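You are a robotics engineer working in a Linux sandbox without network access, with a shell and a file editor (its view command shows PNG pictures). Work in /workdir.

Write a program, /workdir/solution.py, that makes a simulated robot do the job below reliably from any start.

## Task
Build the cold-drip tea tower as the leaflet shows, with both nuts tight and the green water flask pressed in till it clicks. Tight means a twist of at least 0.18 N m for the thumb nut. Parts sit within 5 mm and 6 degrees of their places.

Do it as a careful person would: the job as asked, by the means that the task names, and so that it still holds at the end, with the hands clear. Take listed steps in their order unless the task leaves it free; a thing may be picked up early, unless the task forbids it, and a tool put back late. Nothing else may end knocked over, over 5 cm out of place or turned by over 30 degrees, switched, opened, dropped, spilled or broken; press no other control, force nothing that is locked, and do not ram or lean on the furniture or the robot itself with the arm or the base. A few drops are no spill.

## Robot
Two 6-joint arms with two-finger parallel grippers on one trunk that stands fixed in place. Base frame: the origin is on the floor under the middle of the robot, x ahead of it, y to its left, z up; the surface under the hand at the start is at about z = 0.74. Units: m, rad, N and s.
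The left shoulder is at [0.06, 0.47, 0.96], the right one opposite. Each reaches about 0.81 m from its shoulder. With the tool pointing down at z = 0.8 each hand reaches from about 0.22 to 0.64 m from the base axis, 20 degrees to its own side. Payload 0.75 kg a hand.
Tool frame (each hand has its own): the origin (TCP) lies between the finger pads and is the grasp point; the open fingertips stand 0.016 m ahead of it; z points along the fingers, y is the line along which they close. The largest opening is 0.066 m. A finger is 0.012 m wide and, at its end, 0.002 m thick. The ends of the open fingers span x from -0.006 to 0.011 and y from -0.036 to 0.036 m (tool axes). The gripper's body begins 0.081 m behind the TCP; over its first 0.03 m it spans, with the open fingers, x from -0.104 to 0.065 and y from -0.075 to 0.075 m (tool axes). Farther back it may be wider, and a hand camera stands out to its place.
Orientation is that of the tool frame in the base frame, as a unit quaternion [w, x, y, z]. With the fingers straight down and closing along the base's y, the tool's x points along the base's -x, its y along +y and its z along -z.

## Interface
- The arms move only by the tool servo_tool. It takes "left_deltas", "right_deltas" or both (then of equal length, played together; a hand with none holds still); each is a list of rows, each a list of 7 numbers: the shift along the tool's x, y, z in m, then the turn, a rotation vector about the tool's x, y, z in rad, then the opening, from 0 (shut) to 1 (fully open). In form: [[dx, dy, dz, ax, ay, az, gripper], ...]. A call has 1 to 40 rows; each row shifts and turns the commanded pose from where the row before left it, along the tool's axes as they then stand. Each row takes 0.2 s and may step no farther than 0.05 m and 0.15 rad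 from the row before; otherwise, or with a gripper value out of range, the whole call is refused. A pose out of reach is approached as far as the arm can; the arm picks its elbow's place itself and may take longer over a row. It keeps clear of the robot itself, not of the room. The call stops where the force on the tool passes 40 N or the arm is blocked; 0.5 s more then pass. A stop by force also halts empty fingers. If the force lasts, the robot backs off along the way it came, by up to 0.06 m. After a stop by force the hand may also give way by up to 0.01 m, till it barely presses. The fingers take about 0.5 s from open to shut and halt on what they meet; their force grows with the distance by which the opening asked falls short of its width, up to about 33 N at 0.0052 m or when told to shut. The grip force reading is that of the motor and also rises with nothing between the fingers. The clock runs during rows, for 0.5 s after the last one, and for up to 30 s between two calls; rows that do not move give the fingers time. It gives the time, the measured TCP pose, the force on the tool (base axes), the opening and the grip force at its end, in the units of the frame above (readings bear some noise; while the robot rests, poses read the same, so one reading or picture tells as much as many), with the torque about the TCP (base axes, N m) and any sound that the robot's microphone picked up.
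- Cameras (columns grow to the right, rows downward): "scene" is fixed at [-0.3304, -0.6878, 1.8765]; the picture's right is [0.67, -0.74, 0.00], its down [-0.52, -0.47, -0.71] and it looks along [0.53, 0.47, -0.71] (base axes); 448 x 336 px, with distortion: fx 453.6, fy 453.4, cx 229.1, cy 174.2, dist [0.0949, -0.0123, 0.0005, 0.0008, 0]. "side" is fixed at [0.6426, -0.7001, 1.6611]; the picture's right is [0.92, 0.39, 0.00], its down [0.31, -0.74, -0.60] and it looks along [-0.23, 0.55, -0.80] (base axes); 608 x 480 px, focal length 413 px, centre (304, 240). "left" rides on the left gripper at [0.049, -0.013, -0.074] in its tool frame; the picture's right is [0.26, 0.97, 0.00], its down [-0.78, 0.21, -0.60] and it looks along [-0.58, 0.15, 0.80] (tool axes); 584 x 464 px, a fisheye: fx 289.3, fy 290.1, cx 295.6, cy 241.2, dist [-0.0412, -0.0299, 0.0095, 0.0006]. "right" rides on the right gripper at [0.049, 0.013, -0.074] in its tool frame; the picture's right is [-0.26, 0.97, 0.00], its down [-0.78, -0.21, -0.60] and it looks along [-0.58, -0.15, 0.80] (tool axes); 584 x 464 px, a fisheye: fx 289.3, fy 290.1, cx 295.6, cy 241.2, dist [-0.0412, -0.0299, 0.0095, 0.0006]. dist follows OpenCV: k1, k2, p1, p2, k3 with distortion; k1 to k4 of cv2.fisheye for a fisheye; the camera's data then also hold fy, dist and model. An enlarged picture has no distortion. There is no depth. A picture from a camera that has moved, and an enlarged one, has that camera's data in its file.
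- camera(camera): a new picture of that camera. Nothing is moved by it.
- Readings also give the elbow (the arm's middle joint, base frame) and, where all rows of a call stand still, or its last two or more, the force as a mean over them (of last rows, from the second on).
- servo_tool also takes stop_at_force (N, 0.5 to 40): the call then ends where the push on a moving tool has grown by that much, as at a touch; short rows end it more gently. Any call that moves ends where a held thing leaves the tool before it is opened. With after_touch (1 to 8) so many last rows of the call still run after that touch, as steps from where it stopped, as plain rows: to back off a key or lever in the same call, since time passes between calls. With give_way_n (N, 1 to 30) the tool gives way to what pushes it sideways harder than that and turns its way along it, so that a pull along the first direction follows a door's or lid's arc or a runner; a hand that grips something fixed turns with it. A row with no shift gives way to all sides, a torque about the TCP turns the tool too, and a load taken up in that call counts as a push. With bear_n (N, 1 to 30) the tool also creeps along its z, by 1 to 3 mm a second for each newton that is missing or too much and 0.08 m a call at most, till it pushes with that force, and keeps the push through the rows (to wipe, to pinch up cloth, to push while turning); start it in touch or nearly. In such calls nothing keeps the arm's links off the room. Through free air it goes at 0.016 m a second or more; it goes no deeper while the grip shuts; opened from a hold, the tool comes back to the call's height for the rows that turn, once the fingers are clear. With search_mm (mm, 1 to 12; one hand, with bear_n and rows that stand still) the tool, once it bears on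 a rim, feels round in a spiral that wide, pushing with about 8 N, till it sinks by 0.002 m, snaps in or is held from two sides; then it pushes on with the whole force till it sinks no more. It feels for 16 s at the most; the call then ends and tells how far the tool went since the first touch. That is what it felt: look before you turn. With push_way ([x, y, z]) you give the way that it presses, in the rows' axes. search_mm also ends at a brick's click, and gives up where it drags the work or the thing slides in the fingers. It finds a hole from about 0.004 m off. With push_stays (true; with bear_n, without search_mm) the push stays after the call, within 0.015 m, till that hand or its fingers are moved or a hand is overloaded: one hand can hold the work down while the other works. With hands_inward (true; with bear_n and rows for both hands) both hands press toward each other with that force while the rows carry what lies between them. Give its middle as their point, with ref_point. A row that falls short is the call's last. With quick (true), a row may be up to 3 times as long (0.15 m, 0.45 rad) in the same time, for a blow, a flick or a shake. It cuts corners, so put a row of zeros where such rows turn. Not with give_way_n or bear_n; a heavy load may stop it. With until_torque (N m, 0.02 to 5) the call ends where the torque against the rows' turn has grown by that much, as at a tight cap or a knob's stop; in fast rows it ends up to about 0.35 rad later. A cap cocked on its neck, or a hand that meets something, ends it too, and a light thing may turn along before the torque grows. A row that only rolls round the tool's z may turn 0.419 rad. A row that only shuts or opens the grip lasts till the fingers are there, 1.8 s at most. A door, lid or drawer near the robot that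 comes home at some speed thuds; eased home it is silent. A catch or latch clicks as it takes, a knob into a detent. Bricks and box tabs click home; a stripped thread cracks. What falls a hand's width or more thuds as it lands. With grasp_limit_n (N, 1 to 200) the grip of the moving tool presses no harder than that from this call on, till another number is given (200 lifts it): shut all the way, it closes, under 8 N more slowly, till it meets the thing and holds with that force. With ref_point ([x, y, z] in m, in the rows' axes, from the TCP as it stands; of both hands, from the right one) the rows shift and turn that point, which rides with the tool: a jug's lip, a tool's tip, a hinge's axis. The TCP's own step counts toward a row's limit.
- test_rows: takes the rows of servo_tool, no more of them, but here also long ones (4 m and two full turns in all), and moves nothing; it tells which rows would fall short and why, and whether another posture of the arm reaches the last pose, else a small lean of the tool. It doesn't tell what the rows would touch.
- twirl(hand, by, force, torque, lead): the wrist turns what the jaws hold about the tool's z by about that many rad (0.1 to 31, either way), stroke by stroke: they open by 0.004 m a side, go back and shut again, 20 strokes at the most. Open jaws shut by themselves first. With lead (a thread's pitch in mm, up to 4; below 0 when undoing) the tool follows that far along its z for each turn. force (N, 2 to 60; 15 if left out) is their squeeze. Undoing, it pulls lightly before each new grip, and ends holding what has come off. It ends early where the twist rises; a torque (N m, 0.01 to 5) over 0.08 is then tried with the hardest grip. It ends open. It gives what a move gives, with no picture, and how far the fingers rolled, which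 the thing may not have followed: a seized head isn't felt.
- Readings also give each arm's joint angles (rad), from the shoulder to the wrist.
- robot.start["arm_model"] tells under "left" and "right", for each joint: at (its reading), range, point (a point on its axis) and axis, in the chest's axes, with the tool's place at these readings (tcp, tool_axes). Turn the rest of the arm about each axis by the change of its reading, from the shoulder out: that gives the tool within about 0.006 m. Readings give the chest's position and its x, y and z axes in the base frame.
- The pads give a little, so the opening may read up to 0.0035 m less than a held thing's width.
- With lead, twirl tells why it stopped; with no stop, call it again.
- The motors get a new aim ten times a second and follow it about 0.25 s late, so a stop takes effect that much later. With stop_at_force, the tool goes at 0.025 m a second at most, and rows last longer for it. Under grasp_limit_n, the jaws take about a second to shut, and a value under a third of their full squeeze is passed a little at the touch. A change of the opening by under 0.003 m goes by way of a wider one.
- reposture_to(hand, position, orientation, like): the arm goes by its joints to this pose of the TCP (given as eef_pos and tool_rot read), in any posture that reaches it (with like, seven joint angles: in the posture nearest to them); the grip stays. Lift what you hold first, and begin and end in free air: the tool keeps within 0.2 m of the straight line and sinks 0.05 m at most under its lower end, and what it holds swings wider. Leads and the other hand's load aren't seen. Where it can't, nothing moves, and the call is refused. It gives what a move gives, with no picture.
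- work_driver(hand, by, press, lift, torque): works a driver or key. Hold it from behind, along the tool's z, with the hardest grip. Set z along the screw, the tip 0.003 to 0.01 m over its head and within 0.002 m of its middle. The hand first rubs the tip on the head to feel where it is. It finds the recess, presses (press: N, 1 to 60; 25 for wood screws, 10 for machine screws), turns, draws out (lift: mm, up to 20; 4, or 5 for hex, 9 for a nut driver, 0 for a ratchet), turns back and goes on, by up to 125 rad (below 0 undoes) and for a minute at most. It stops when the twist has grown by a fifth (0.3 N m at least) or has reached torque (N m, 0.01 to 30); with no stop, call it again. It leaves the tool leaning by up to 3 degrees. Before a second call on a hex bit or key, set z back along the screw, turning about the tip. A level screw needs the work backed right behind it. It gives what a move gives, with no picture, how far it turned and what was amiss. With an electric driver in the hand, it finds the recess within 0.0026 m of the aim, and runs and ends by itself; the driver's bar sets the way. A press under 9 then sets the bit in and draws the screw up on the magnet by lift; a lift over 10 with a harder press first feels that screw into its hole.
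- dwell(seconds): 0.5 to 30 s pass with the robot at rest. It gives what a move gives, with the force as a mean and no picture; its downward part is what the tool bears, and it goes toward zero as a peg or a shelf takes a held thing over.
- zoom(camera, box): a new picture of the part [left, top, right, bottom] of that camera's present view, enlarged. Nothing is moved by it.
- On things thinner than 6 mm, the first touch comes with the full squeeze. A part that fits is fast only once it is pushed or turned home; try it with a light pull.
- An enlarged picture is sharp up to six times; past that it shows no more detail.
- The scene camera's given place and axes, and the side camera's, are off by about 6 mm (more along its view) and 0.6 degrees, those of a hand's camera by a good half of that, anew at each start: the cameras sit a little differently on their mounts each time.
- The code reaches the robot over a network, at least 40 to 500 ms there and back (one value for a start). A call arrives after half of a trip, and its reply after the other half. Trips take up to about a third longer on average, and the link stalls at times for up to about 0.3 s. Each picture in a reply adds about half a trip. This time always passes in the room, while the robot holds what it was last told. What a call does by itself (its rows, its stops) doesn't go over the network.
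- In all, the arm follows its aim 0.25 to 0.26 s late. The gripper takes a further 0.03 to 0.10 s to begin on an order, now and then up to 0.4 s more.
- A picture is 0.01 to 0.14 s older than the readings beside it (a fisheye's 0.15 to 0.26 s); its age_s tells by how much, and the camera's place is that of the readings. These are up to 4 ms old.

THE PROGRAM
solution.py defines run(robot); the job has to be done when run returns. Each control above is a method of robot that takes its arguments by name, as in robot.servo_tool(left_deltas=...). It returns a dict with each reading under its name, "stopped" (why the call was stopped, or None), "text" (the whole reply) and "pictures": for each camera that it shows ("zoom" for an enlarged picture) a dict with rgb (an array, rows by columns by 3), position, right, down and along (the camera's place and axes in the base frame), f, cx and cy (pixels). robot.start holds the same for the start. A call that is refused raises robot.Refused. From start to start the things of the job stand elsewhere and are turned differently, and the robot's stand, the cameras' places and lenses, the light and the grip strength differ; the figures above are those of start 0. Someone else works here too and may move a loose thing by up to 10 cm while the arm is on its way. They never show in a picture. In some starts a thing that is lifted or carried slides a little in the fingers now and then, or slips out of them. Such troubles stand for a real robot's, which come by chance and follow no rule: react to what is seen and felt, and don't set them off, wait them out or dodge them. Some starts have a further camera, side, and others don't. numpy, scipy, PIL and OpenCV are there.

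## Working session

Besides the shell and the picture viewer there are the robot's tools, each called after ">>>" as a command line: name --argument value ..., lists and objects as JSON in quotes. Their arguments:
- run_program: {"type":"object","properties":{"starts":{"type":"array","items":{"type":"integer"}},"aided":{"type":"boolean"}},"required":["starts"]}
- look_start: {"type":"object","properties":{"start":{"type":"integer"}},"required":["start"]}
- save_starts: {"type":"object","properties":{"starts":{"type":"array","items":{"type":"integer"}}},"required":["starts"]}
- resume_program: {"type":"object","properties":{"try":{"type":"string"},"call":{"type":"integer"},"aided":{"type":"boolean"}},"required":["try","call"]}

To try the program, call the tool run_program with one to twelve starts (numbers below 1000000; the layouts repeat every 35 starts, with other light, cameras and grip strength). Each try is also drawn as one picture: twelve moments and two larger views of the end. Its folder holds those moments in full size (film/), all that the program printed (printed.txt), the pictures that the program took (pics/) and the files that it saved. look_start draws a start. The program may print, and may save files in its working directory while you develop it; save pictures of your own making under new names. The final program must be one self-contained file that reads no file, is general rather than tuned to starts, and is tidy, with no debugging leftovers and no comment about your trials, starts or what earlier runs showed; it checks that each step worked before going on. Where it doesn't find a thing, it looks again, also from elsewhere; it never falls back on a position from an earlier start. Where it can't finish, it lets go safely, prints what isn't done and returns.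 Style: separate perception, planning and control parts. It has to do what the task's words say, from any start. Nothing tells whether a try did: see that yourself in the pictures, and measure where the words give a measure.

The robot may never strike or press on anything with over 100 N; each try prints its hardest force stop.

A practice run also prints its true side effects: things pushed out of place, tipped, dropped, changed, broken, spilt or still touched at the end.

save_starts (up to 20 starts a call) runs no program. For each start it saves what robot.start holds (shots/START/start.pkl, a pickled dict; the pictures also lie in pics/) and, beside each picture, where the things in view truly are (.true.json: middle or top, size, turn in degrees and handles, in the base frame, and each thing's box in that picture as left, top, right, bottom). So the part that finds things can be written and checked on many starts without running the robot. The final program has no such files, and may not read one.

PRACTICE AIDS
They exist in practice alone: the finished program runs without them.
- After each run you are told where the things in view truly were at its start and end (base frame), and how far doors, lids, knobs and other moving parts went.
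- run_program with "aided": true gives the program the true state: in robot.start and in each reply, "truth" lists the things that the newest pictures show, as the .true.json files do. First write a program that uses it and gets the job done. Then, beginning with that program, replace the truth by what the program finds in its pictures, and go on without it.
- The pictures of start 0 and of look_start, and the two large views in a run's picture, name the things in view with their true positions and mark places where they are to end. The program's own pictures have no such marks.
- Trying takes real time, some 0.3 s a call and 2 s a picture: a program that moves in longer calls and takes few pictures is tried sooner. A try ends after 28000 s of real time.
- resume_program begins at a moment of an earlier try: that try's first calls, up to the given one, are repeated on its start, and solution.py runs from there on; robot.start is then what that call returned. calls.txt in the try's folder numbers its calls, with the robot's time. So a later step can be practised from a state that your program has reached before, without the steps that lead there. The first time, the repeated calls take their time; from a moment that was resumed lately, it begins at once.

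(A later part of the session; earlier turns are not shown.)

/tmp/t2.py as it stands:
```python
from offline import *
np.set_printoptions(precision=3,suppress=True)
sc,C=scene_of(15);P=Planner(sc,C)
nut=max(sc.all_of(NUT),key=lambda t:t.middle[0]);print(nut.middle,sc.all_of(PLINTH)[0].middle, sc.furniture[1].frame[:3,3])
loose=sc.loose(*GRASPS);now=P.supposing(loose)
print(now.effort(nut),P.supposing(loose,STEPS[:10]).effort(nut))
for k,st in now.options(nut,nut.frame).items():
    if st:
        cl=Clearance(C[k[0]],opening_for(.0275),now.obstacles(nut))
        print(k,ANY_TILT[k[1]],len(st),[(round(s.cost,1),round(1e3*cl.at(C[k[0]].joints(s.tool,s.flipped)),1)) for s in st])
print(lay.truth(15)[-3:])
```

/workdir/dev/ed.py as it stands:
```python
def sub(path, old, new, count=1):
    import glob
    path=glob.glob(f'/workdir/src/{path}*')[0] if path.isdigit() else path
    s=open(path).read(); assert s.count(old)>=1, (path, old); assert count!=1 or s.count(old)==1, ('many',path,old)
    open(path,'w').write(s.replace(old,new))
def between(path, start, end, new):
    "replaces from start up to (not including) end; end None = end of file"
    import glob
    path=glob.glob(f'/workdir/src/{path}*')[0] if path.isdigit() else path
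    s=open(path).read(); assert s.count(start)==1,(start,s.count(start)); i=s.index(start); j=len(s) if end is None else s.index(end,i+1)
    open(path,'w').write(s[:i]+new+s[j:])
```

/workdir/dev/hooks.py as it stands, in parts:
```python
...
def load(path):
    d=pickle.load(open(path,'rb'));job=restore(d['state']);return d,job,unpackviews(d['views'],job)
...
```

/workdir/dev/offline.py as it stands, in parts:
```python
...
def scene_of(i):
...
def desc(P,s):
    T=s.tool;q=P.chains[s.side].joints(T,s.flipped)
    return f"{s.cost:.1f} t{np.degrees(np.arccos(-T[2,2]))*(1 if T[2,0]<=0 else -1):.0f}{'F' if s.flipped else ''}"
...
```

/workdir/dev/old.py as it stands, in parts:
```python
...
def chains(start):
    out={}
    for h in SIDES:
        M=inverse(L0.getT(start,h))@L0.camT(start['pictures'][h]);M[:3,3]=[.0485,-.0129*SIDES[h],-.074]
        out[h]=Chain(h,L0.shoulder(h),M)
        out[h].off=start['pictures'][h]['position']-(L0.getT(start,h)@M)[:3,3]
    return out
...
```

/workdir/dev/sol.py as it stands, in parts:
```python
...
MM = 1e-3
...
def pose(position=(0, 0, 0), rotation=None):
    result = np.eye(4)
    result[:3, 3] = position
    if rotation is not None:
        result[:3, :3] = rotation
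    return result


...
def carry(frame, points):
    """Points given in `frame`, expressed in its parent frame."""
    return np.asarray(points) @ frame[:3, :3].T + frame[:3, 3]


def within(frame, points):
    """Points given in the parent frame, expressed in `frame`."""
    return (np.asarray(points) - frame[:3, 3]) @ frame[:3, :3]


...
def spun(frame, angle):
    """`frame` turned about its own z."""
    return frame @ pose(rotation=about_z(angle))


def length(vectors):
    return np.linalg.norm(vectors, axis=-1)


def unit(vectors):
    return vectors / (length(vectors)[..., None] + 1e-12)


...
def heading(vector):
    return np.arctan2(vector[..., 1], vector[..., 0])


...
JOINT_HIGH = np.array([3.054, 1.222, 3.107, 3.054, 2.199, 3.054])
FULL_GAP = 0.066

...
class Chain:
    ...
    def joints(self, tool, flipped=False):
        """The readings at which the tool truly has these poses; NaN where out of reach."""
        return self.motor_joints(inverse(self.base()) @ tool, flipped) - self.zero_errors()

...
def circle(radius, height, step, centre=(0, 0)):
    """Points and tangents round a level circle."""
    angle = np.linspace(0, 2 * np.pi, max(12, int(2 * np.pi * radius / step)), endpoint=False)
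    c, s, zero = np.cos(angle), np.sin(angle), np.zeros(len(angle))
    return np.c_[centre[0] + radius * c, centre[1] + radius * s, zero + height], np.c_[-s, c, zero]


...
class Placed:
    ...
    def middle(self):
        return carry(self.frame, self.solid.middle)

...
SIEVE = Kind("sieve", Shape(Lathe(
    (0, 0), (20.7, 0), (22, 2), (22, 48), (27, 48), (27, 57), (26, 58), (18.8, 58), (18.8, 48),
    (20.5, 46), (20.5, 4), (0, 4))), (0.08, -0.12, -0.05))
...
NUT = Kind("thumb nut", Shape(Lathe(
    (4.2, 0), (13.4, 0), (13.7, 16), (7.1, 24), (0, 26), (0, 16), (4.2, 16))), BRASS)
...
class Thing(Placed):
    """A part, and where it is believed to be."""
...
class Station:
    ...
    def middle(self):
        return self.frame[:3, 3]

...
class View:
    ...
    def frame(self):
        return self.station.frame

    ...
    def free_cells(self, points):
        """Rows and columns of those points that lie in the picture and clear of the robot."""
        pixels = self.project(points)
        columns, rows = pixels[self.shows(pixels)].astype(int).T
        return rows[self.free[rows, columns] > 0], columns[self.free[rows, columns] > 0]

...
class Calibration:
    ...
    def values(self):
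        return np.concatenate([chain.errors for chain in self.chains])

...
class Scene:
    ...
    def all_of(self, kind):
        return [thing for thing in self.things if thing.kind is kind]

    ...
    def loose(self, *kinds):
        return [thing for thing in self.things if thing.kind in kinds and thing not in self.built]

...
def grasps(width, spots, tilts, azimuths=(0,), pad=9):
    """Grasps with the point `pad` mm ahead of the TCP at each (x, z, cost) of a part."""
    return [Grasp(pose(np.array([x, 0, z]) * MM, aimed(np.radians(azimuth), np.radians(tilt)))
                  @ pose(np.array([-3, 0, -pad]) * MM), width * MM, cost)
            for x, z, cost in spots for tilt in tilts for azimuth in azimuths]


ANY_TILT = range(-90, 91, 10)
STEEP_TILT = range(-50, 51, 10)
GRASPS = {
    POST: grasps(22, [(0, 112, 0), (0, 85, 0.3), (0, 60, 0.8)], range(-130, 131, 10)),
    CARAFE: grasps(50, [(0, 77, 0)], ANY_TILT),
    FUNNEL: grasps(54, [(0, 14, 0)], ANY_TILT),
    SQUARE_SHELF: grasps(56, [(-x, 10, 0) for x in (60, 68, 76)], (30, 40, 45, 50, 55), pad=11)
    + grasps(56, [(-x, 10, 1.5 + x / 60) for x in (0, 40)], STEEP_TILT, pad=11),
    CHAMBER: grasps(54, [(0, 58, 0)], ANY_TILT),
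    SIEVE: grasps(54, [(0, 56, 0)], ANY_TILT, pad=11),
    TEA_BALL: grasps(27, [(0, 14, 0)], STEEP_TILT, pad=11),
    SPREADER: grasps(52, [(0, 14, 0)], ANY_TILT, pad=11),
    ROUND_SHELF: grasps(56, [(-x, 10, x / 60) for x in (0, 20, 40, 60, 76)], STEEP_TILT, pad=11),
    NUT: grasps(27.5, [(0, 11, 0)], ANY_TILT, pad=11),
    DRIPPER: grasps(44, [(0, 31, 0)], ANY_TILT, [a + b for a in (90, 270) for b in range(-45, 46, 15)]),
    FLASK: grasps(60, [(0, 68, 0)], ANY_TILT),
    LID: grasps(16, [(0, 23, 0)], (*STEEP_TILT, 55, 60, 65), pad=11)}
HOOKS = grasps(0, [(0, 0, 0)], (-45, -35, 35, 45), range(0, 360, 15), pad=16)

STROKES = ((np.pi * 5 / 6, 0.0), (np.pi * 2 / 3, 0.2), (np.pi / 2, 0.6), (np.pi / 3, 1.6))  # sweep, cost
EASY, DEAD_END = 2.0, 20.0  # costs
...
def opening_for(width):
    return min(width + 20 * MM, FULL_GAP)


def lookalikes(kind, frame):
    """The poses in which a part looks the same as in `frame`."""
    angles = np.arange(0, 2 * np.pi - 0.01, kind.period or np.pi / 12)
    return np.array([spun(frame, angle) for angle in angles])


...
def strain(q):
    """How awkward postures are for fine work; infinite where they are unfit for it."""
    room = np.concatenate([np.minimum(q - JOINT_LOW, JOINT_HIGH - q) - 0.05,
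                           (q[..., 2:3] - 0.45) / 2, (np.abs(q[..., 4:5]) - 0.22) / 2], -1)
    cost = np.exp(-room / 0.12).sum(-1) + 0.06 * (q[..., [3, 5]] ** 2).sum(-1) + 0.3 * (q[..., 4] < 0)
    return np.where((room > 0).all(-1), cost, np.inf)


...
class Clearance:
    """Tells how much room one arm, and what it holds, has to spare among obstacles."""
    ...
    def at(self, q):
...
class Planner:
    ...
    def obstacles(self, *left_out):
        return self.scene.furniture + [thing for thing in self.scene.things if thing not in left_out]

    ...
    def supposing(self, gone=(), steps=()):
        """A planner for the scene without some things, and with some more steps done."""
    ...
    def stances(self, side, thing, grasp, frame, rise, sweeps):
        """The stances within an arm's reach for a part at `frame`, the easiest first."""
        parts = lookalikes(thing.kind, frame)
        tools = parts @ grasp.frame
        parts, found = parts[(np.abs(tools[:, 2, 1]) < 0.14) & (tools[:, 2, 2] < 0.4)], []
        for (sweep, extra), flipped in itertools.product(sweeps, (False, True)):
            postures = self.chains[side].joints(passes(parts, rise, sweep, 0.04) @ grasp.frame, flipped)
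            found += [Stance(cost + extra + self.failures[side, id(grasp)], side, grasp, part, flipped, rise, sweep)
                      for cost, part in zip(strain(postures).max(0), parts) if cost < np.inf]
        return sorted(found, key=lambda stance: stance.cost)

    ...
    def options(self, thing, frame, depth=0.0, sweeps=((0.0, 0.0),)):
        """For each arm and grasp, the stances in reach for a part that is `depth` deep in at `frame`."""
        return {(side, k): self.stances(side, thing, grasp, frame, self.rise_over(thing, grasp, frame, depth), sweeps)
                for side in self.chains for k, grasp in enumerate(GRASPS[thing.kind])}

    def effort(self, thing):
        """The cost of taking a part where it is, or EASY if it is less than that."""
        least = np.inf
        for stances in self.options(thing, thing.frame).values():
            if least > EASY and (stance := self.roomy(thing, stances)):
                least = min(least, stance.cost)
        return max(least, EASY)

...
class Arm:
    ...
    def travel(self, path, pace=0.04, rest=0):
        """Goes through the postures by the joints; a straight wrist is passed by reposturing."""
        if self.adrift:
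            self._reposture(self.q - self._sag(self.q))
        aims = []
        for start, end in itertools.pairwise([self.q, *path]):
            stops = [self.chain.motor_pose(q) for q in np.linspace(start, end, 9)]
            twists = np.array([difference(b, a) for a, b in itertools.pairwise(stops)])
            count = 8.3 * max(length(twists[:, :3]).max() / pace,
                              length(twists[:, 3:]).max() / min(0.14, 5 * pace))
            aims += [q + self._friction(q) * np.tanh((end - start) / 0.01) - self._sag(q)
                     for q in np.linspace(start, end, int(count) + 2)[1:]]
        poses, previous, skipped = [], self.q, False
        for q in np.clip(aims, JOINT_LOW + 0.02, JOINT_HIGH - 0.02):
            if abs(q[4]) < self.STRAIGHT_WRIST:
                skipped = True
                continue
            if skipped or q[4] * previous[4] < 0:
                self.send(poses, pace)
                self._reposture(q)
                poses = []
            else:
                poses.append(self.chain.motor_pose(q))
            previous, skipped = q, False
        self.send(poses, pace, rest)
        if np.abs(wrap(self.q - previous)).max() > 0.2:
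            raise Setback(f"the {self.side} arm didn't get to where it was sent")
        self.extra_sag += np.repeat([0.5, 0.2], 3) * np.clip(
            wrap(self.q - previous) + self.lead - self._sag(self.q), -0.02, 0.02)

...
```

```bash
cd /workdir; cat >> /tmp/t2.py <<'E'
print(C['right'].shoulder,C['right'].errors, nut.frame)
for k,g in enumerate(GRASPS[NUT]):
    q=C['right'].joints(lookalikes(NUT,nut.frame)@g.frame);ok=np.isfinite(q).all(1)
    if ok.any(): print(ANY_TILT[k],q[ok],strain(q[ok]))
E
./q /tmp/t2.py | tail -n +4 | head -60; cat dev/old.py | head -30
```

```text
[ 0.06 -0.47  0.96] [0. 0. 0. 0. 0. 0. 0. 0. 0. 0. 0. 0. 0. 0. 0. 0. 0.] [[ 0.682 -0.731  0.     0.657]
 [ 0.731  0.682  0.    -0.042]
 [ 0.     0.     1.     0.74 ]
 [ 0.     0.     0.     1.   ]]
-90 [[ 0.747  1.455  0.791 -2.483  0.792 -0.498]
 [ 0.647  1.396  0.929 -3.012  0.759 -0.094]
 [ 0.543  1.415  0.884  2.738  0.77   0.297]
 [ 0.452  1.535  0.611  2.212  0.826  0.738]] [inf inf inf inf]
-80 [[ 0.825  1.525  0.492 -1.772  0.795 -1.114]
 [ 0.745  1.342  0.896 -2.339  0.635 -0.612]
 [ 0.647  1.289  1.018 -2.979  0.567 -0.122]
 [ 0.545  1.307  0.977  2.64   0.591  0.378]
 [ 0.455  1.407  0.749  2.043  0.706  0.854]] [inf inf inf inf inf]
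-70 [[ 0.814  1.433  0.557 -1.51   0.722 -1.327]
 [ 0.738  1.268  0.915 -2.05   0.469 -0.883]
 [ 0.646  1.217  1.03  -2.891  0.336 -0.207]
 [ 0.549  1.234  0.992  2.41   0.386  0.599]
 [ 0.464  1.329  0.78   1.75   0.586  1.118]] [inf inf inf inf inf]
-60 [[ 0.796  1.411  0.482 -1.138  0.718 -1.676]
 [ 0.727  1.235  0.856 -1.452  0.372 -1.473]
 [ 0.643  1.183  0.969 -2.22   0.092 -0.877]
 [ 0.557  1.2    0.931  1.663  0.229  1.342]
 [ 0.479  1.298  0.72   1.288  0.537  1.565]] [inf inf inf inf inf]
-50 [[ 0.712  1.257  0.696 -0.745  0.473 -2.178]
 [ 0.64   1.198  0.82  -0.245  0.26  -2.852]
 [ 0.566  1.217  0.78   0.604  0.346  2.4  ]
 [ 0.499  1.337  0.53   0.777  0.645  2.074]] [inf inf inf inf]
-40 [[ 0.637  1.31   0.494 -0.084  0.643 -3.015]
 [ 0.577  1.347  0.418  0.241  0.707  2.769]] [inf inf]
40 [[ 0.636  1.362  0.375 -0.077  0.709  0.118]] [inf]
50 [[ 0.568  1.227  0.743  0.561  0.368 -0.695]
 [ 0.503  1.357  0.472  0.742  0.67  -1.021]
 [ 0.709  1.268  0.656 -0.706  0.493  0.918]
 [ 0.64   1.207  0.784 -0.222  0.286  0.265]] [inf inf inf inf]
60 [[ 0.558  1.199  0.914  1.582  0.226 -1.716]
 [ 0.482  1.298  0.7    1.257  0.54  -1.539]
 [ 0.792  1.417  0.451 -1.113  0.725  1.43 ]
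 [ 0.724  1.234  0.838 -1.405  0.373  1.617]
 [ 0.643  1.181  0.952 -2.038  0.082  2.081]] [inf inf inf inf inf]
70 [[ 0.55   1.226  0.987  2.39   0.376 -2.52 ]
 [ 0.466  1.321  0.776  1.734  0.582 -2.003]
 [ 0.811  1.424  0.555 -1.498  0.721  1.798]
 [ 0.736  1.259  0.911 -2.03   0.463  2.235]
 [ 0.645  1.209  1.025 -2.882  0.323  2.925]] [inf inf inf inf inf]
80 [[ 0.545  1.292  0.984  2.636  0.585 -2.758]
 [ 0.456  1.391  0.76   2.04   0.704 -2.282]
 [ 0.823  1.505  0.513 -1.774  0.794  2.029]
 [ 0.744  1.327  0.904 -2.334  0.631  2.523]
 [ 0.647  1.275  1.025 -2.977  0.56   3.017]] [inf inf inf inf inf]
90 [[ 0.543  1.395  0.905  2.738  0.771 -2.845]
 [ 0.452  1.509  0.644  2.217  0.83  -2.412]
 [ 0.747  1.433  0.815 -2.484  0.794  2.646]
 [ 0.647  1.376  0.949 -3.012  0.759  3.047]] [inf inf inf inf]
"loads the early data sets into the real classes"
import pickle,sol as S,numpy as np,lib0 as L0
from sol import *
np.set_printoptions(precision=2,suppress=True,linewidth=170)
def chains(start):
    out={}
    for h in SIDES:
        M=inverse(L0.getT(start,h))@L0.camT(start['pictures'][h]);M[:3,3]=[.0485,-.0129*SIDES[h],-.074]
        out[h]=Chain(h,L0.shoulder(h),M)
        out[h].off=start['pictures'][h]['position']-(L0.getT(start,h)@M)[:3,3]
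    return out
def mkview(ch,pic,flip=False,gap=.066,other=None):
    return View(pic,(ch,ch.motor_joints(pose(-ch.off)@L0.camT(pic)@inverse(ch.mount),flip),gap),other)
def load(run):
    d=pickle.load(open(f'/workdir/runs/{run}/log.pkl','rb'));C=chains(d['start'])
    for e in d['log']:
        oh='left' if e['h']=='right' else 'right';o=(C[oh],L0.getq(e['r'],oh),.066)
        fl=L0.getq(e['r'],e['h'])[4]<0
        e['view']=mkview(C[e['h']],e['pic'],fl,other=o)
        if 'zoom' in e: e['zview']=mkview(C[e['h']],e['zoom'],fl,other=o)
    return d,C
```

```bash
cd /workdir; cat > /tmp/t3.py <<'E'
from offline import *
import sol
np.set_printoptions(precision=3,suppress=True)
D=[]
for i in range(20):
    sc,C=scene_of(i)
    for t in sc.loose(*GRASPS): D.append((round(min(length((t.middle-c.shoulder)[:2]) for c in C.values()),3),i,t.kind.name.split()[-1],t.middle[:2]))
for d in sorted(D,key=lambda d:-d[0])[:24]: print(*d,end='; ')
print()
P=Planner(sc,C).supposing(sc.things);P.scene.furniture=sc.furniture[:1]
for lim in (1.222,1.262):
  sol.JOINT_HIGH[1]=lim;out=[]
  for k in GRASPS:
    for r in np.arange(.8,.6,-.004):
        t=Thing(k,pose([.06+r,-.47,.74])@k.rest)
        if P.effort(t)<np.inf: break
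    out.append(f'{k.name.split()[-1]} {r:.3f}')
  print(lim,*out)
E
./q /tmp/t3.py
```

```text
0.735 15 nut [ 0.657 -0.042]; 0.725 16 carafe [ 0.619 -0.008]; 0.725 17 flask [ 0.665 -0.07 ]; 0.713 2 lid [ 0.705 -0.165]; 0.708 6 shelf [ 0.733 -0.249]; 0.703 14 flask [ 0.758 -0.385]; 0.699 0 shelf [ 0.748 -0.347]; 0.691 18 ball [ 0.593 -0.03 ]; 0.68 11 shelf [ 0.683 -0.197]; 0.676 4 shelf [ 0.724 -0.345]; 0.673 6 carafe [0.659 0.163]; 0.671 8 shelf [ 0.679 -0.21 ]; 0.67 6 post [0.542 0.005]; 0.666 14 shelf [ 0.615 -0.101]; 0.665 15 lid [ 0.724 -0.435]; 0.664 1 shelf [ 0.666 -0.199]; 0.664 3 carafe [0.657 0.18 ]; 0.659 9 flask [ 0.668 -0.217]; 0.658 4 post [0.568 0.052]; 0.654 19 shelf [ 0.709 -0.387]; 0.653 8 flask [ 0.706 -0.375]; 0.651 12 ball [ 0.608 -0.119]; 0.649 7 post [ 0.511 -0.003]; 0.649 19 flask [ 0.707 -0.525]; 
1.222 post 0.788 carafe 0.756 funnel 0.724 shelf 0.796 chamber 0.744 sieve 0.748 ball 0.728 spreader 0.728 shelf 0.788 nut 0.728 dripper 0.676 flask 0.752 lid 0.732
1.262 post 0.796 carafe 0.768 funnel 0.732 shelf 0.800 chamber 0.752 sieve 0.756 ball 0.736 spreader 0.736 shelf 0.792 nut 0.732 dripper 0.684 flask 0.756 lid 0.740
```

```bash
cd /workdir; cat > /tmp/e4.py <<'E'
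from ed import *
between('50','ANY_TILT = ','HOOKS = ','''ANY_TILT = range(-90, 91, 10)
STEEP_TILT = range(-50, 51, 10)
FAR_TILT = (-53, -50, 47, 50, 53, 56)  # for a grasp by the very fingertips, at the end of the arm's reach
GRASPS = {
    POST: grasps(22, [(0, 112, 0), (0, 85, 0.3), (0, 60, 0.8)], range(-130, 131, 10)),
    CARAFE: grasps(50, [(0, 77, 0)], ANY_TILT),
    FUNNEL: grasps(54, [(0, 14, 0)], ANY_TILT) + grasps(54, [(0, 15, 3)], FAR_TILT, pad=15),
    SQUARE_SHELF: grasps(56, [(-x, 10, 0) for x in (60, 68, 76)], (30, 40, 45, 50, 55), pad=11)
    + grasps(56, [(-x, 10, 1.5 + x / 60) for x in (0, 40)], STEEP_TILT, pad=11),
    CHAMBER: grasps(54, [(0, 58, 0), (0, 69, 3)], ANY_TILT),
    SIEVE: grasps(54, [(0, 56, 0)], ANY_TILT, pad=11),
    TEA_BALL: grasps(27, [(0, 14, 0)], STEEP_TILT, pad=11) + grasps(27, [(0, 15, 3)], FAR_TILT, pad=14),
    SPREADER: grasps(52, [(0, 14, 0)], ANY_TILT, pad=11) + grasps(52, [(0, 13, 3)], FAR_TILT, pad=15),
    ROUND_SHELF: grasps(56, [(-x, 10, x / 60) for x in (0, 20, 40, 60, 76)], STEEP_TILT, pad=11),
    NUT: grasps(27.5, [(0, 11, 0)], ANY_TILT, pad=11) + grasps(27.5, [(0, 11, 3)], FAR_TILT, pad=16),
    DRIPPER: grasps(44, [(0, 31, 0)], ANY_TILT, [a + b for a in (90, 270) for b in range(-45, 46, 15)])
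    + grasps(44, [(0, 36, 3)], (50,), [a + b for a in (90, 270) for b in range(-60, 61, 15)], pad=15),
    FLASK: grasps(60, [(0, 68, 0), (0, 80, 3)], ANY_TILT),
    LID: grasps(16, [(0, 23, 0)], (*STEEP_TILT, 55, 60, 65), pad=11) + grasps(16, [(0, 22, 3)], FAR_TILT, pad=15)}
''')
sub('50','''np.minimum(q - JOINT_LOW, JOINT_HIGH - q) - 0.05,''','''np.minimum(q - JOINT_LOW, JOINT_HIGH - q) - JOINT_MARGIN,''')
sub('10','''FULL_GAP = 0.066''','''JOINT_MARGIN = np.array([0.05, 0.012, 0.05, 0.05, 0.05, 0.05])
FULL_GAP = 0.066''')
sub('60','np.clip(aims, JOINT_LOW + 0.02, JOINT_HIGH - 0.02)','np.clip(aims, JOINT_LOW + JOINT_MARGIN / 2, JOINT_HIGH - JOINT_MARGIN / 2)')
sub('50','''def lookalikes(kind, frame):
    """The poses in which a part looks the same as in `frame`."""
    angles = np.arange(0, 2 * np.pi - 0.01, kind.period or np.pi / 12)
    return np.array([spun(frame, angle) for angle in angles])
''','''def lookalikes(kind, frame, place):
    """The poses in which a part looks the same as in `frame`; a round one first faces a place."""
    first = 0 if kind.period or frame[2, 2] ** 2 < 0.9 else heading(within(frame, place))
    return np.array([spun(frame, first + angle) for angle in np.arange(0, 2 * np.pi - 0.01, kind.period or np.pi / 12)])
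''')
sub('50','parts = lookalikes(thing.kind, frame)','parts = lookalikes(thing.kind, frame, self.chains[side].shoulder)')
E
./p /tmp/e4.py; ./p /tmp/t3.py | tail -2;  ./q dev/offline.py 15 16; ls runs/02[34]*/m/*ball*
```

```text
1.222 post 0.792 carafe 0.768 funnel 0.740 shelf 0.800 chamber 0.756 sieve 0.756 ball 0.740 spreader 0.740 shelf 0.792 nut 0.740 dripper 0.720 flask 0.768 lid 0.744
1.262 post 0.800 carafe 0.772 funnel 0.748 shelf 0.800 chamber 0.768 sieve 0.760 ball 0.748 spreader 0.748 shelf 0.800 nut 0.748 dripper 0.724 flask 0.772 lid 0.752
15 41s post:[s post l 1.0 t20>0.9 t20[40  7]][r 0.9 t20>0.2 t-70] cara:[l 0.4 t80F>2.5 t80] funn:[s nnel l 0.3 t0>0.5 t0[32 -1]][r 0.8 t50>0.8 t50] nut:FAIL
16 19s shel:[s helf r 0.9 t30>1.3 t30[29 15]][l 1.2 t50F>0.3 t50] shel:[r 2.2 t40>0.2 t40]
runs/024_start0/m/0490_confirm_ball.pkl
runs/024_start0/m/0504_tower_ball.pkl
runs/024_start0/m/0511_tower_ball.pkl
runs/024_start0/m/0521_tower_ball.pkl
runs/024_start0/m/0525_tower_ball.pkl
runs/024_start1/m/0487_confirm_ball.pkl
runs/024_start1/m/0501_tower_ball.pkl
runs/024_start1/m/0509_tower_ball.pkl
runs/024_start1/m/0518_tower_ball.pkl
runs/024_start14/m/1287_confirm_ball.pkl
runs/024_start14/m/1302_tower_ball.pkl
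runs/024_start14/m/1310_tower_ball.pkl
runs/024_start14/m/1320_tower_ball.pkl
runs/024_start14/m/1324_tower_ball.pkl
runs/024_start17/m/0493_confirm_ball.pkl
runs/024_start17/m/0509_tower_ball.pkl
runs/024_start17/m/0516_tower_ball.pkl
runs/024_start17/m/0527_tower_ball.pkl
runs/024_start17/m/0530_tower_ball.pkl
runs/024_start3/m/0617_confirm_ball.pkl
runs/024_start3/m/0631_tower_ball.pkl
runs/024_start3/m/0639_tower_ball.pkl
runs/024_start3/m/0649_tower_ball.pkl
runs/024_start3/m/0653_tower_ball.pkl
runs/024_start5/m/0674_confirm_ball.pkl
runs/024_start5/m/0688_tower_ball.pkl
runs/024_start5/m/0697_tower_ball.pkl
runs/024_start5/m/0705_tower_ball.pkl
runs/024_start9/m/0425_confirm_ball.pkl
runs/024_start9/m/0438_tower_ball.pkl
runs/024_start9/m/0447_tower_ball.pkl
runs/024_start9/m/0457_tower_ball.pkl
```

```bash
cd /workdir; cat > /tmp/t2.py <<'E'
from offline import *
np.set_printoptions(precision=3,suppress=True)
sc,C=scene_of(15);P=Planner(sc,C)
nut=max(sc.all_of(NUT),key=lambda t:t.middle[0])
loose=sc.loose(*GRASPS);now=P.supposing(loose)
cl=Clearance(C['right'],opening_for(.0275),now.obstacles(nut))
for tilt in (-59,-56,-53,-50,-47,-44,41,44,47,50):
  g=grasps(27.5,[(0,11,3)],[tilt],pad=16)[0]
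  for az in range(-20,21,5):
   for fl in (0,1):
    part=spun(nut.frame,heading(within(nut.frame,C['right'].shoulder))+np.radians(az)+np.pi*(tilt>0))
    q=C['right'].joints(part@g.frame,fl)
    if strain(q)<np.inf: print(tilt,az,q,round(float(strain(q)),1),round(cl.at(q)*1e3,1))
E
./q /tmp/t2.py; ./p dev/show.py 024_start0 521 525 raw all; cp /tmp/a.png /tmp/b.png;  cat dev/show.py
```

```text
-59 -15 [ 0.709  1.19   0.93  -1.507  0.298 -1.452] 2.0 -25.6
-59 -15 [ 0.709  1.19   0.93   1.634 -0.298  1.689] 2.3 -25.6
-59 15 [0.535 1.19  0.93  1.507 0.298 1.452] 2.0 -25.6
-59 15 [ 0.535  1.19   0.93  -1.634 -0.298 -1.689] 2.3 -25.6
-56 -15 [ 0.705  1.19   0.894 -1.213  0.304 -1.746] 2.0 -18.7
-56 -15 [ 0.705  1.19   0.894  1.928 -0.304  1.396] 2.3 -18.7
-56 15 [0.539 1.19  0.894 1.213 0.304 1.746] 2.0 -19.2
-56 15 [ 0.539  1.19   0.894 -1.928 -0.304 -1.396] 2.3 -19.2
-53 -15 [ 0.701  1.195  0.848 -0.943  0.337 -2.016] 2.0 -19.9
-53 -15 [ 0.701  1.195  0.848  2.199 -0.337  1.125] 2.4 -19.9
-53 -10 [ 0.676  1.175  0.89  -0.843  0.244 -2.175] 2.1 -20.1
-53 -10 [ 0.676  1.175  0.89   2.298 -0.244  0.967] 2.5 -20.1
-53 10 [0.568 1.175 0.89  0.843 0.244 2.175] 2.1 -19.8
-53 10 [ 0.568  1.175  0.89  -2.298 -0.244 -0.967] 2.5 -19.8
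-53 15 [0.543 1.195 0.848 0.943 0.337 2.016] 2.0 -19.8
-53 15 [ 0.543  1.195  0.848 -2.199 -0.337 -1.125] 2.4 -19.8
-50 -15 [ 0.697  1.206  0.791 -0.724  0.392 -2.235] 2.0 -18.6
-50 -15 [ 0.697  1.206  0.791  2.417 -0.392  0.907] 2.4 -18.6
-50 -10 [ 0.673  1.185  0.835 -0.592  0.312 -2.426] 2.1 -18.6
-50 -10 [ 0.673  1.185  0.835  2.55  -0.312  0.715] 2.4 -18.6
-50 -5 [ 0.648  1.173  0.86  -0.351  0.254 -2.728] 2.3 -20.4
-50 -5 [ 0.648  1.173  0.86   2.791 -0.254  0.413] 2.7 -20.4
-50 5 [0.596 1.173 0.86  0.351 0.254 2.728] 2.3 -18.6
-50 5 [ 0.596  1.173  0.86  -2.791 -0.254 -0.413] 2.7 -18.6
-50 10 [0.571 1.185 0.835 0.592 0.312 2.426] 2.1 -20.4
-50 10 [ 0.571  1.185  0.835 -2.55  -0.312 -0.715] 2.4 -20.4
-50 15 [0.547 1.206 0.791 0.724 0.392 2.235] 2.0 -18.3
-50 15 [ 0.547  1.206  0.791 -2.417 -0.392 -0.907] 2.4 -18.3
-47 -10 [ 0.67   1.203  0.767 -0.43   0.397 -2.588] 2.1 -18.2
-47 -10 [ 0.67   1.203  0.767  2.711 -0.397  0.554] 2.5 -18.2
-47 -5 [ 0.646  1.19   0.793 -0.239  0.35  -2.84 ] 2.4 -19.2
-47 -5 [ 0.646  1.19   0.793  2.902 -0.35   0.302] 2.9 -19.2
-47 5 [0.598 1.19  0.793 0.239 0.35  2.84 ] 2.4 -20.1
-47 5 [ 0.598  1.19   0.793 -2.902 -0.35  -0.302] 2.9 -20.1
-47 10 [0.574 1.203 0.767 0.43  0.397 2.588] 2.1 -20.8
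-47 10 [ 0.574  1.203  0.767 -2.711 -0.397 -0.554] 2.5 -20.8
47 -5 [ 0.645  1.202  0.752 -0.22   0.379  0.281] 1.7 -0.3
47 -5 [ 0.645  1.202  0.752  2.921 -0.379 -2.861] 3.8 -0.3
47 0 [ 0.622  1.198  0.761 -0.     0.363  0.   ] 1.7 -0.3
47 5 [ 0.599  1.202  0.752  0.22   0.379 -0.281] 1.7 -0.3
47 5 [ 0.599  1.202  0.752 -2.921 -0.379  2.861] 3.8 -0.3
50 -10 [ 0.671  1.193  0.801 -0.547  0.333  0.668] 1.8 -5.8
50 -10 [ 0.671  1.193  0.801  2.595 -0.333 -2.474] 2.8 -5.8
50 -5 [ 0.647  1.181  0.826 -0.318  0.278  0.379] 1.8 -5.8
50 -5 [ 0.647  1.181  0.826  2.824 -0.278 -2.763] 3.4 -5.8
50 0 [ 0.622  1.177  0.835 -0.     0.257  0.   ] 1.8 -5.8
50 5 [ 0.597  1.181  0.826  0.318  0.278 -0.379] 1.8 -5.8
50 5 [ 0.597  1.181  0.826 -2.824 -0.278  2.763] 3.4 -5.8
50 10 [ 0.573  1.193  0.801  0.547  0.333 -0.668] 1.8 -5.8
50 10 [ 0.573  1.193  0.801 -2.595 -0.333  2.474] 2.8 -5.8
"show.py run call [call..]: refits and draws recorded measurements"
from hooks import *
import glob
def refit(path):
    d,job,views=load(path);sc=job.scene
    if 'tower' in path: th=sc.things[d['thing']];r=sc.measure_at_tower(th,views,*d.get('args',()),**d.get('kw',{}));show=list(dict.fromkeys([th]+list(sc.built)))
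    else:
        th=Thing({k.name:k for k in STOCK}[d['thing'][0]],d['thing'][1]);sc.things=[t for t in sc.things if not(t.kind is th.kind and np.allclose(t.frame,th.frame))];r=sc.confirm(th,views);show=[th]+sc.things
    return d,job,views,th,r,show
if __name__=='__main__':
  ims=[];lab=[];raw='raw' in sys.argv;size=600 if 'big' in sys.argv else 460
  for c in [a for a in sys.argv[2:] if a.isdigit()]:
    path=glob.glob(f'/workdir/runs/{sys.argv[1]}/m/{int(c):04d}*')[0]
    d,job,views,th,r,show=refit(path)
    if len(views)==3 and 'all' not in sys.argv: views=views[::2]
    if 'zoom' in sys.argv: views=views[-1:]
    for v in views: ims.append(draw.overlay(v,show,job.scene.things,None if 'full' in sys.argv else carry(th.frame,th.solid.skin),size,30,raw));lab.append(f'{c} {short(th)} {float(r):.2f}')
  util.sheet(ims,min(len(ims),3 if size==600 else 4),labels=lab)
```

```bash
cd /workdir; cat > /tmp/e5.py <<'E'
from ed import *
sub('50','grasps(27.5, [(0, 11, 3)], FAR_TILT, pad=16)','grasps(27.5, [(0, 11, 3), (0, 14, 4)], FAR_TILT, pad=16)')
sub('50','FAR_TILT = (-53, -50, 47, 50, 53, 56)','FAR_TILT = (-53, -50, 44, 47, 50, 53)')
E
./p /tmp/e5.py; ./p dev/offline.py 15;  ./q dev/show.py 024_start0 521 525 raw all;  cp /tmp/a.png /tmp/b.png; ./q dev/show.py 024_start3 649 653 raw all; cp /tmp/a.png /tmp/c.png; ./q -c "
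import cv2,numpy as np
a=np.vstack([cv2.imread('/tmp/b.png'),cv2.imread('/tmp/c.png')]);cv2.imwrite('/tmp/a.png',cv2.resize(a,None,fx=.6,fy=.6,interpolation=cv2.INTER_AREA))"
```

```text
15 43s EARLYthumb nutFAIL post:[s post l 1.0 t20>0.9 t20[40  7]][r 0.9 t20>0.2 t-70] cara:[l 0.4 t80F>2.5 t80] funn:[s nnel l 0.3 t0>0.5 t0[32 -1]][r 0.8 t50>0.8 t50] nut:FAIL
```

View /tmp/a.png

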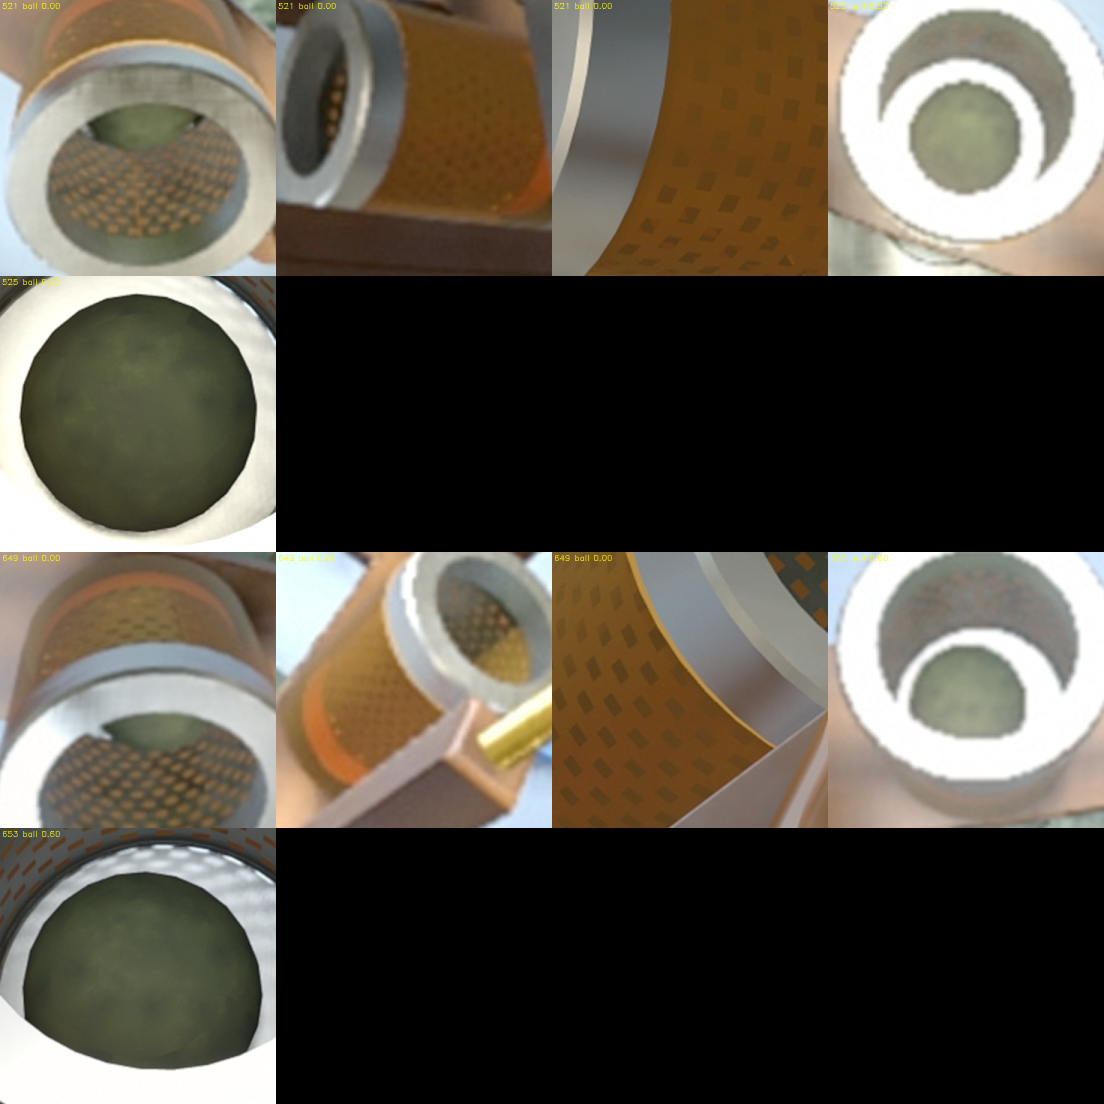

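```bash
cd /workdir; cat > /tmp/t2.py <<'E'
from offline import *
np.set_printoptions(precision=3,suppress=True)
sc,C=scene_of(15);P=Planner(sc,C)
nut=max(sc.all_of(NUT),key=lambda t:t.middle[0])
for k,st in P.options(nut,nut.frame).items():
    for s in st:
        q=C[k[0]].joints(s.tool,s.flipped)
        r=[(round(1e3*Clearance(C[k[0]],opening_for(.0275),[o],floor=0).at(q),1),getattr(getattr(o,'kind',0),'name','furn')) for o in P.obstacles(nut)]
        if not s.flipped: print(k,desc(P,s),sorted(r)[:2])
E
./q /tmp/t2.py | grep -v t-; cat > /tmp/t4.py <<'E'
from hooks import *
import glob
for p in sorted(glob.glob('runs/024*/m/*tower_ball*'))+sorted(glob.glob('runs/024*/m/*confirm_sieve*')):
    d,job,views=load(p);sv=job.scene.all_of(SIEVE)[0]
    if 'ball' in p and any(a.held for a in job.hands.arms.values()): continue
    out=[]
    for v in views:
        def tone(r,z):
            x=v.tone[v.free_cells(carry(sv.frame,circle(r*MM,z*MM,2*MM)[0]))]
            return np.median(x,0) if len(x) else np.full(3,np.nan)
        a=np.degrees(np.arccos(unit(v.eye-sv.middle)[2]))
        if a<35: out.append((int(a),(100*(tone(23,58)-tone(4,20))).round()))
    print(p[9:],*out)
E
./q /tmp/t4.py
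```

```text
('right', 14) 2.0 t50 [(np.float64(-9.0), 'marble plinth'), (np.float64(16.7), 'furn')]
('right', 22) 1.7 t47 [(np.float64(-0.3), 'marble plinth'), (np.float64(20.7), 'furn')]
('right', 23) 1.8 t50 [(np.float64(-5.8), 'marble plinth'), (np.float64(20.9), 'furn')]
('right', 24) 1.8 t53 [(np.float64(-11.5), 'marble plinth'), (np.float64(17.6), 'furn')]
('right', 24) 1.8 t53 [(np.float64(-11.9), 'marble plinth'), (np.float64(25.6), 'furn')]
('right', 28) 1.7 t47 [(np.float64(2.7), 'marble plinth'), (np.float64(22.0), 'furn')]
('right', 29) 1.8 t50 [(np.float64(-2.8), 'marble plinth'), (np.float64(22.3), 'furn')]
('right', 29) 1.8 t50 [(np.float64(-2.8), 'marble plinth'), (np.float64(18.9), 'furn')]
('right', 29) 1.8 t50 [(np.float64(-2.8), 'marble plinth'), (np.float64(26.7), 'furn')]
('right', 30) 1.8 t53 [(np.float64(-8.9), 'marble plinth'), (np.float64(19.0), 'furn')]
('right', 30) 1.8 t53 [(np.float64(-8.9), 'marble plinth'), (np.float64(27.0), 'furn')]
start0/m/0521_tower_ball.pkl (27, array([48., 48., 54.], dtype=float32))
start0/m/0525_tower_ball.pkl (9, array([62., 59., 86.], dtype=float32)) (9, array([122., 118., 147.], dtype=float32))
start1/m/0518_tower_ball.pkl (31, array([-14.,  -2.,  24.], dtype=float32))
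start14/m/1320_tower_ball.pkl
start14/m/1324_tower_ball.pkl (14, array([62., 57., 78.], dtype=float32)) (14, array([130., 125., 150.], dtype=float32))
start17/m/0527_tower_ball.pkl
start17/m/0530_tower_ball.pkl (20, array([-17.,  -0.,  18.], dtype=float32)) (20, array([-12.,   1.,  18.], dtype=float32))
start3/m/0649_tower_ball.pkl (31, array([5., 3., 1.], dtype=float32))
start3/m/0653_tower_ball.pkl (15, array([68., 63., 82.], dtype=float32)) (15, array([129., 126., 149.], dtype=float32))
start5/m/0705_tower_ball.pkl (20, array([102.,  97., 122.], dtype=float32))
start9/m/0457_tower_ball.pkl (34, array([0., 0., 0.], dtype=float32))
start0/m/0434_confirm_sieve.pkl (18, array([ 0., -0., -4.], dtype=float32))
start1/m/0430_confirm_sieve.pkl (19, array([ 0., -1., -2.], dtype=float32))
start14/m/1231_confirm_sieve.pkl (20, array([ 3.,  0., -5.], dtype=float32))
start17/m/0435_confirm_sieve.pkl (19, array([-0., -1., -0.], dtype=float32))
start3/m/0567_confirm_sieve.pkl
start5/m/0611_confirm_sieve.pkl (28, array([8., 8., 7.], dtype=float32))
start5/m/0627_confirm_sieve.pkl (29, array([11., 11., 10.], dtype=float32))
start9/m/0371_confirm_sieve.pkl (14, array([31., 30., 28.], dtype=float32))
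```

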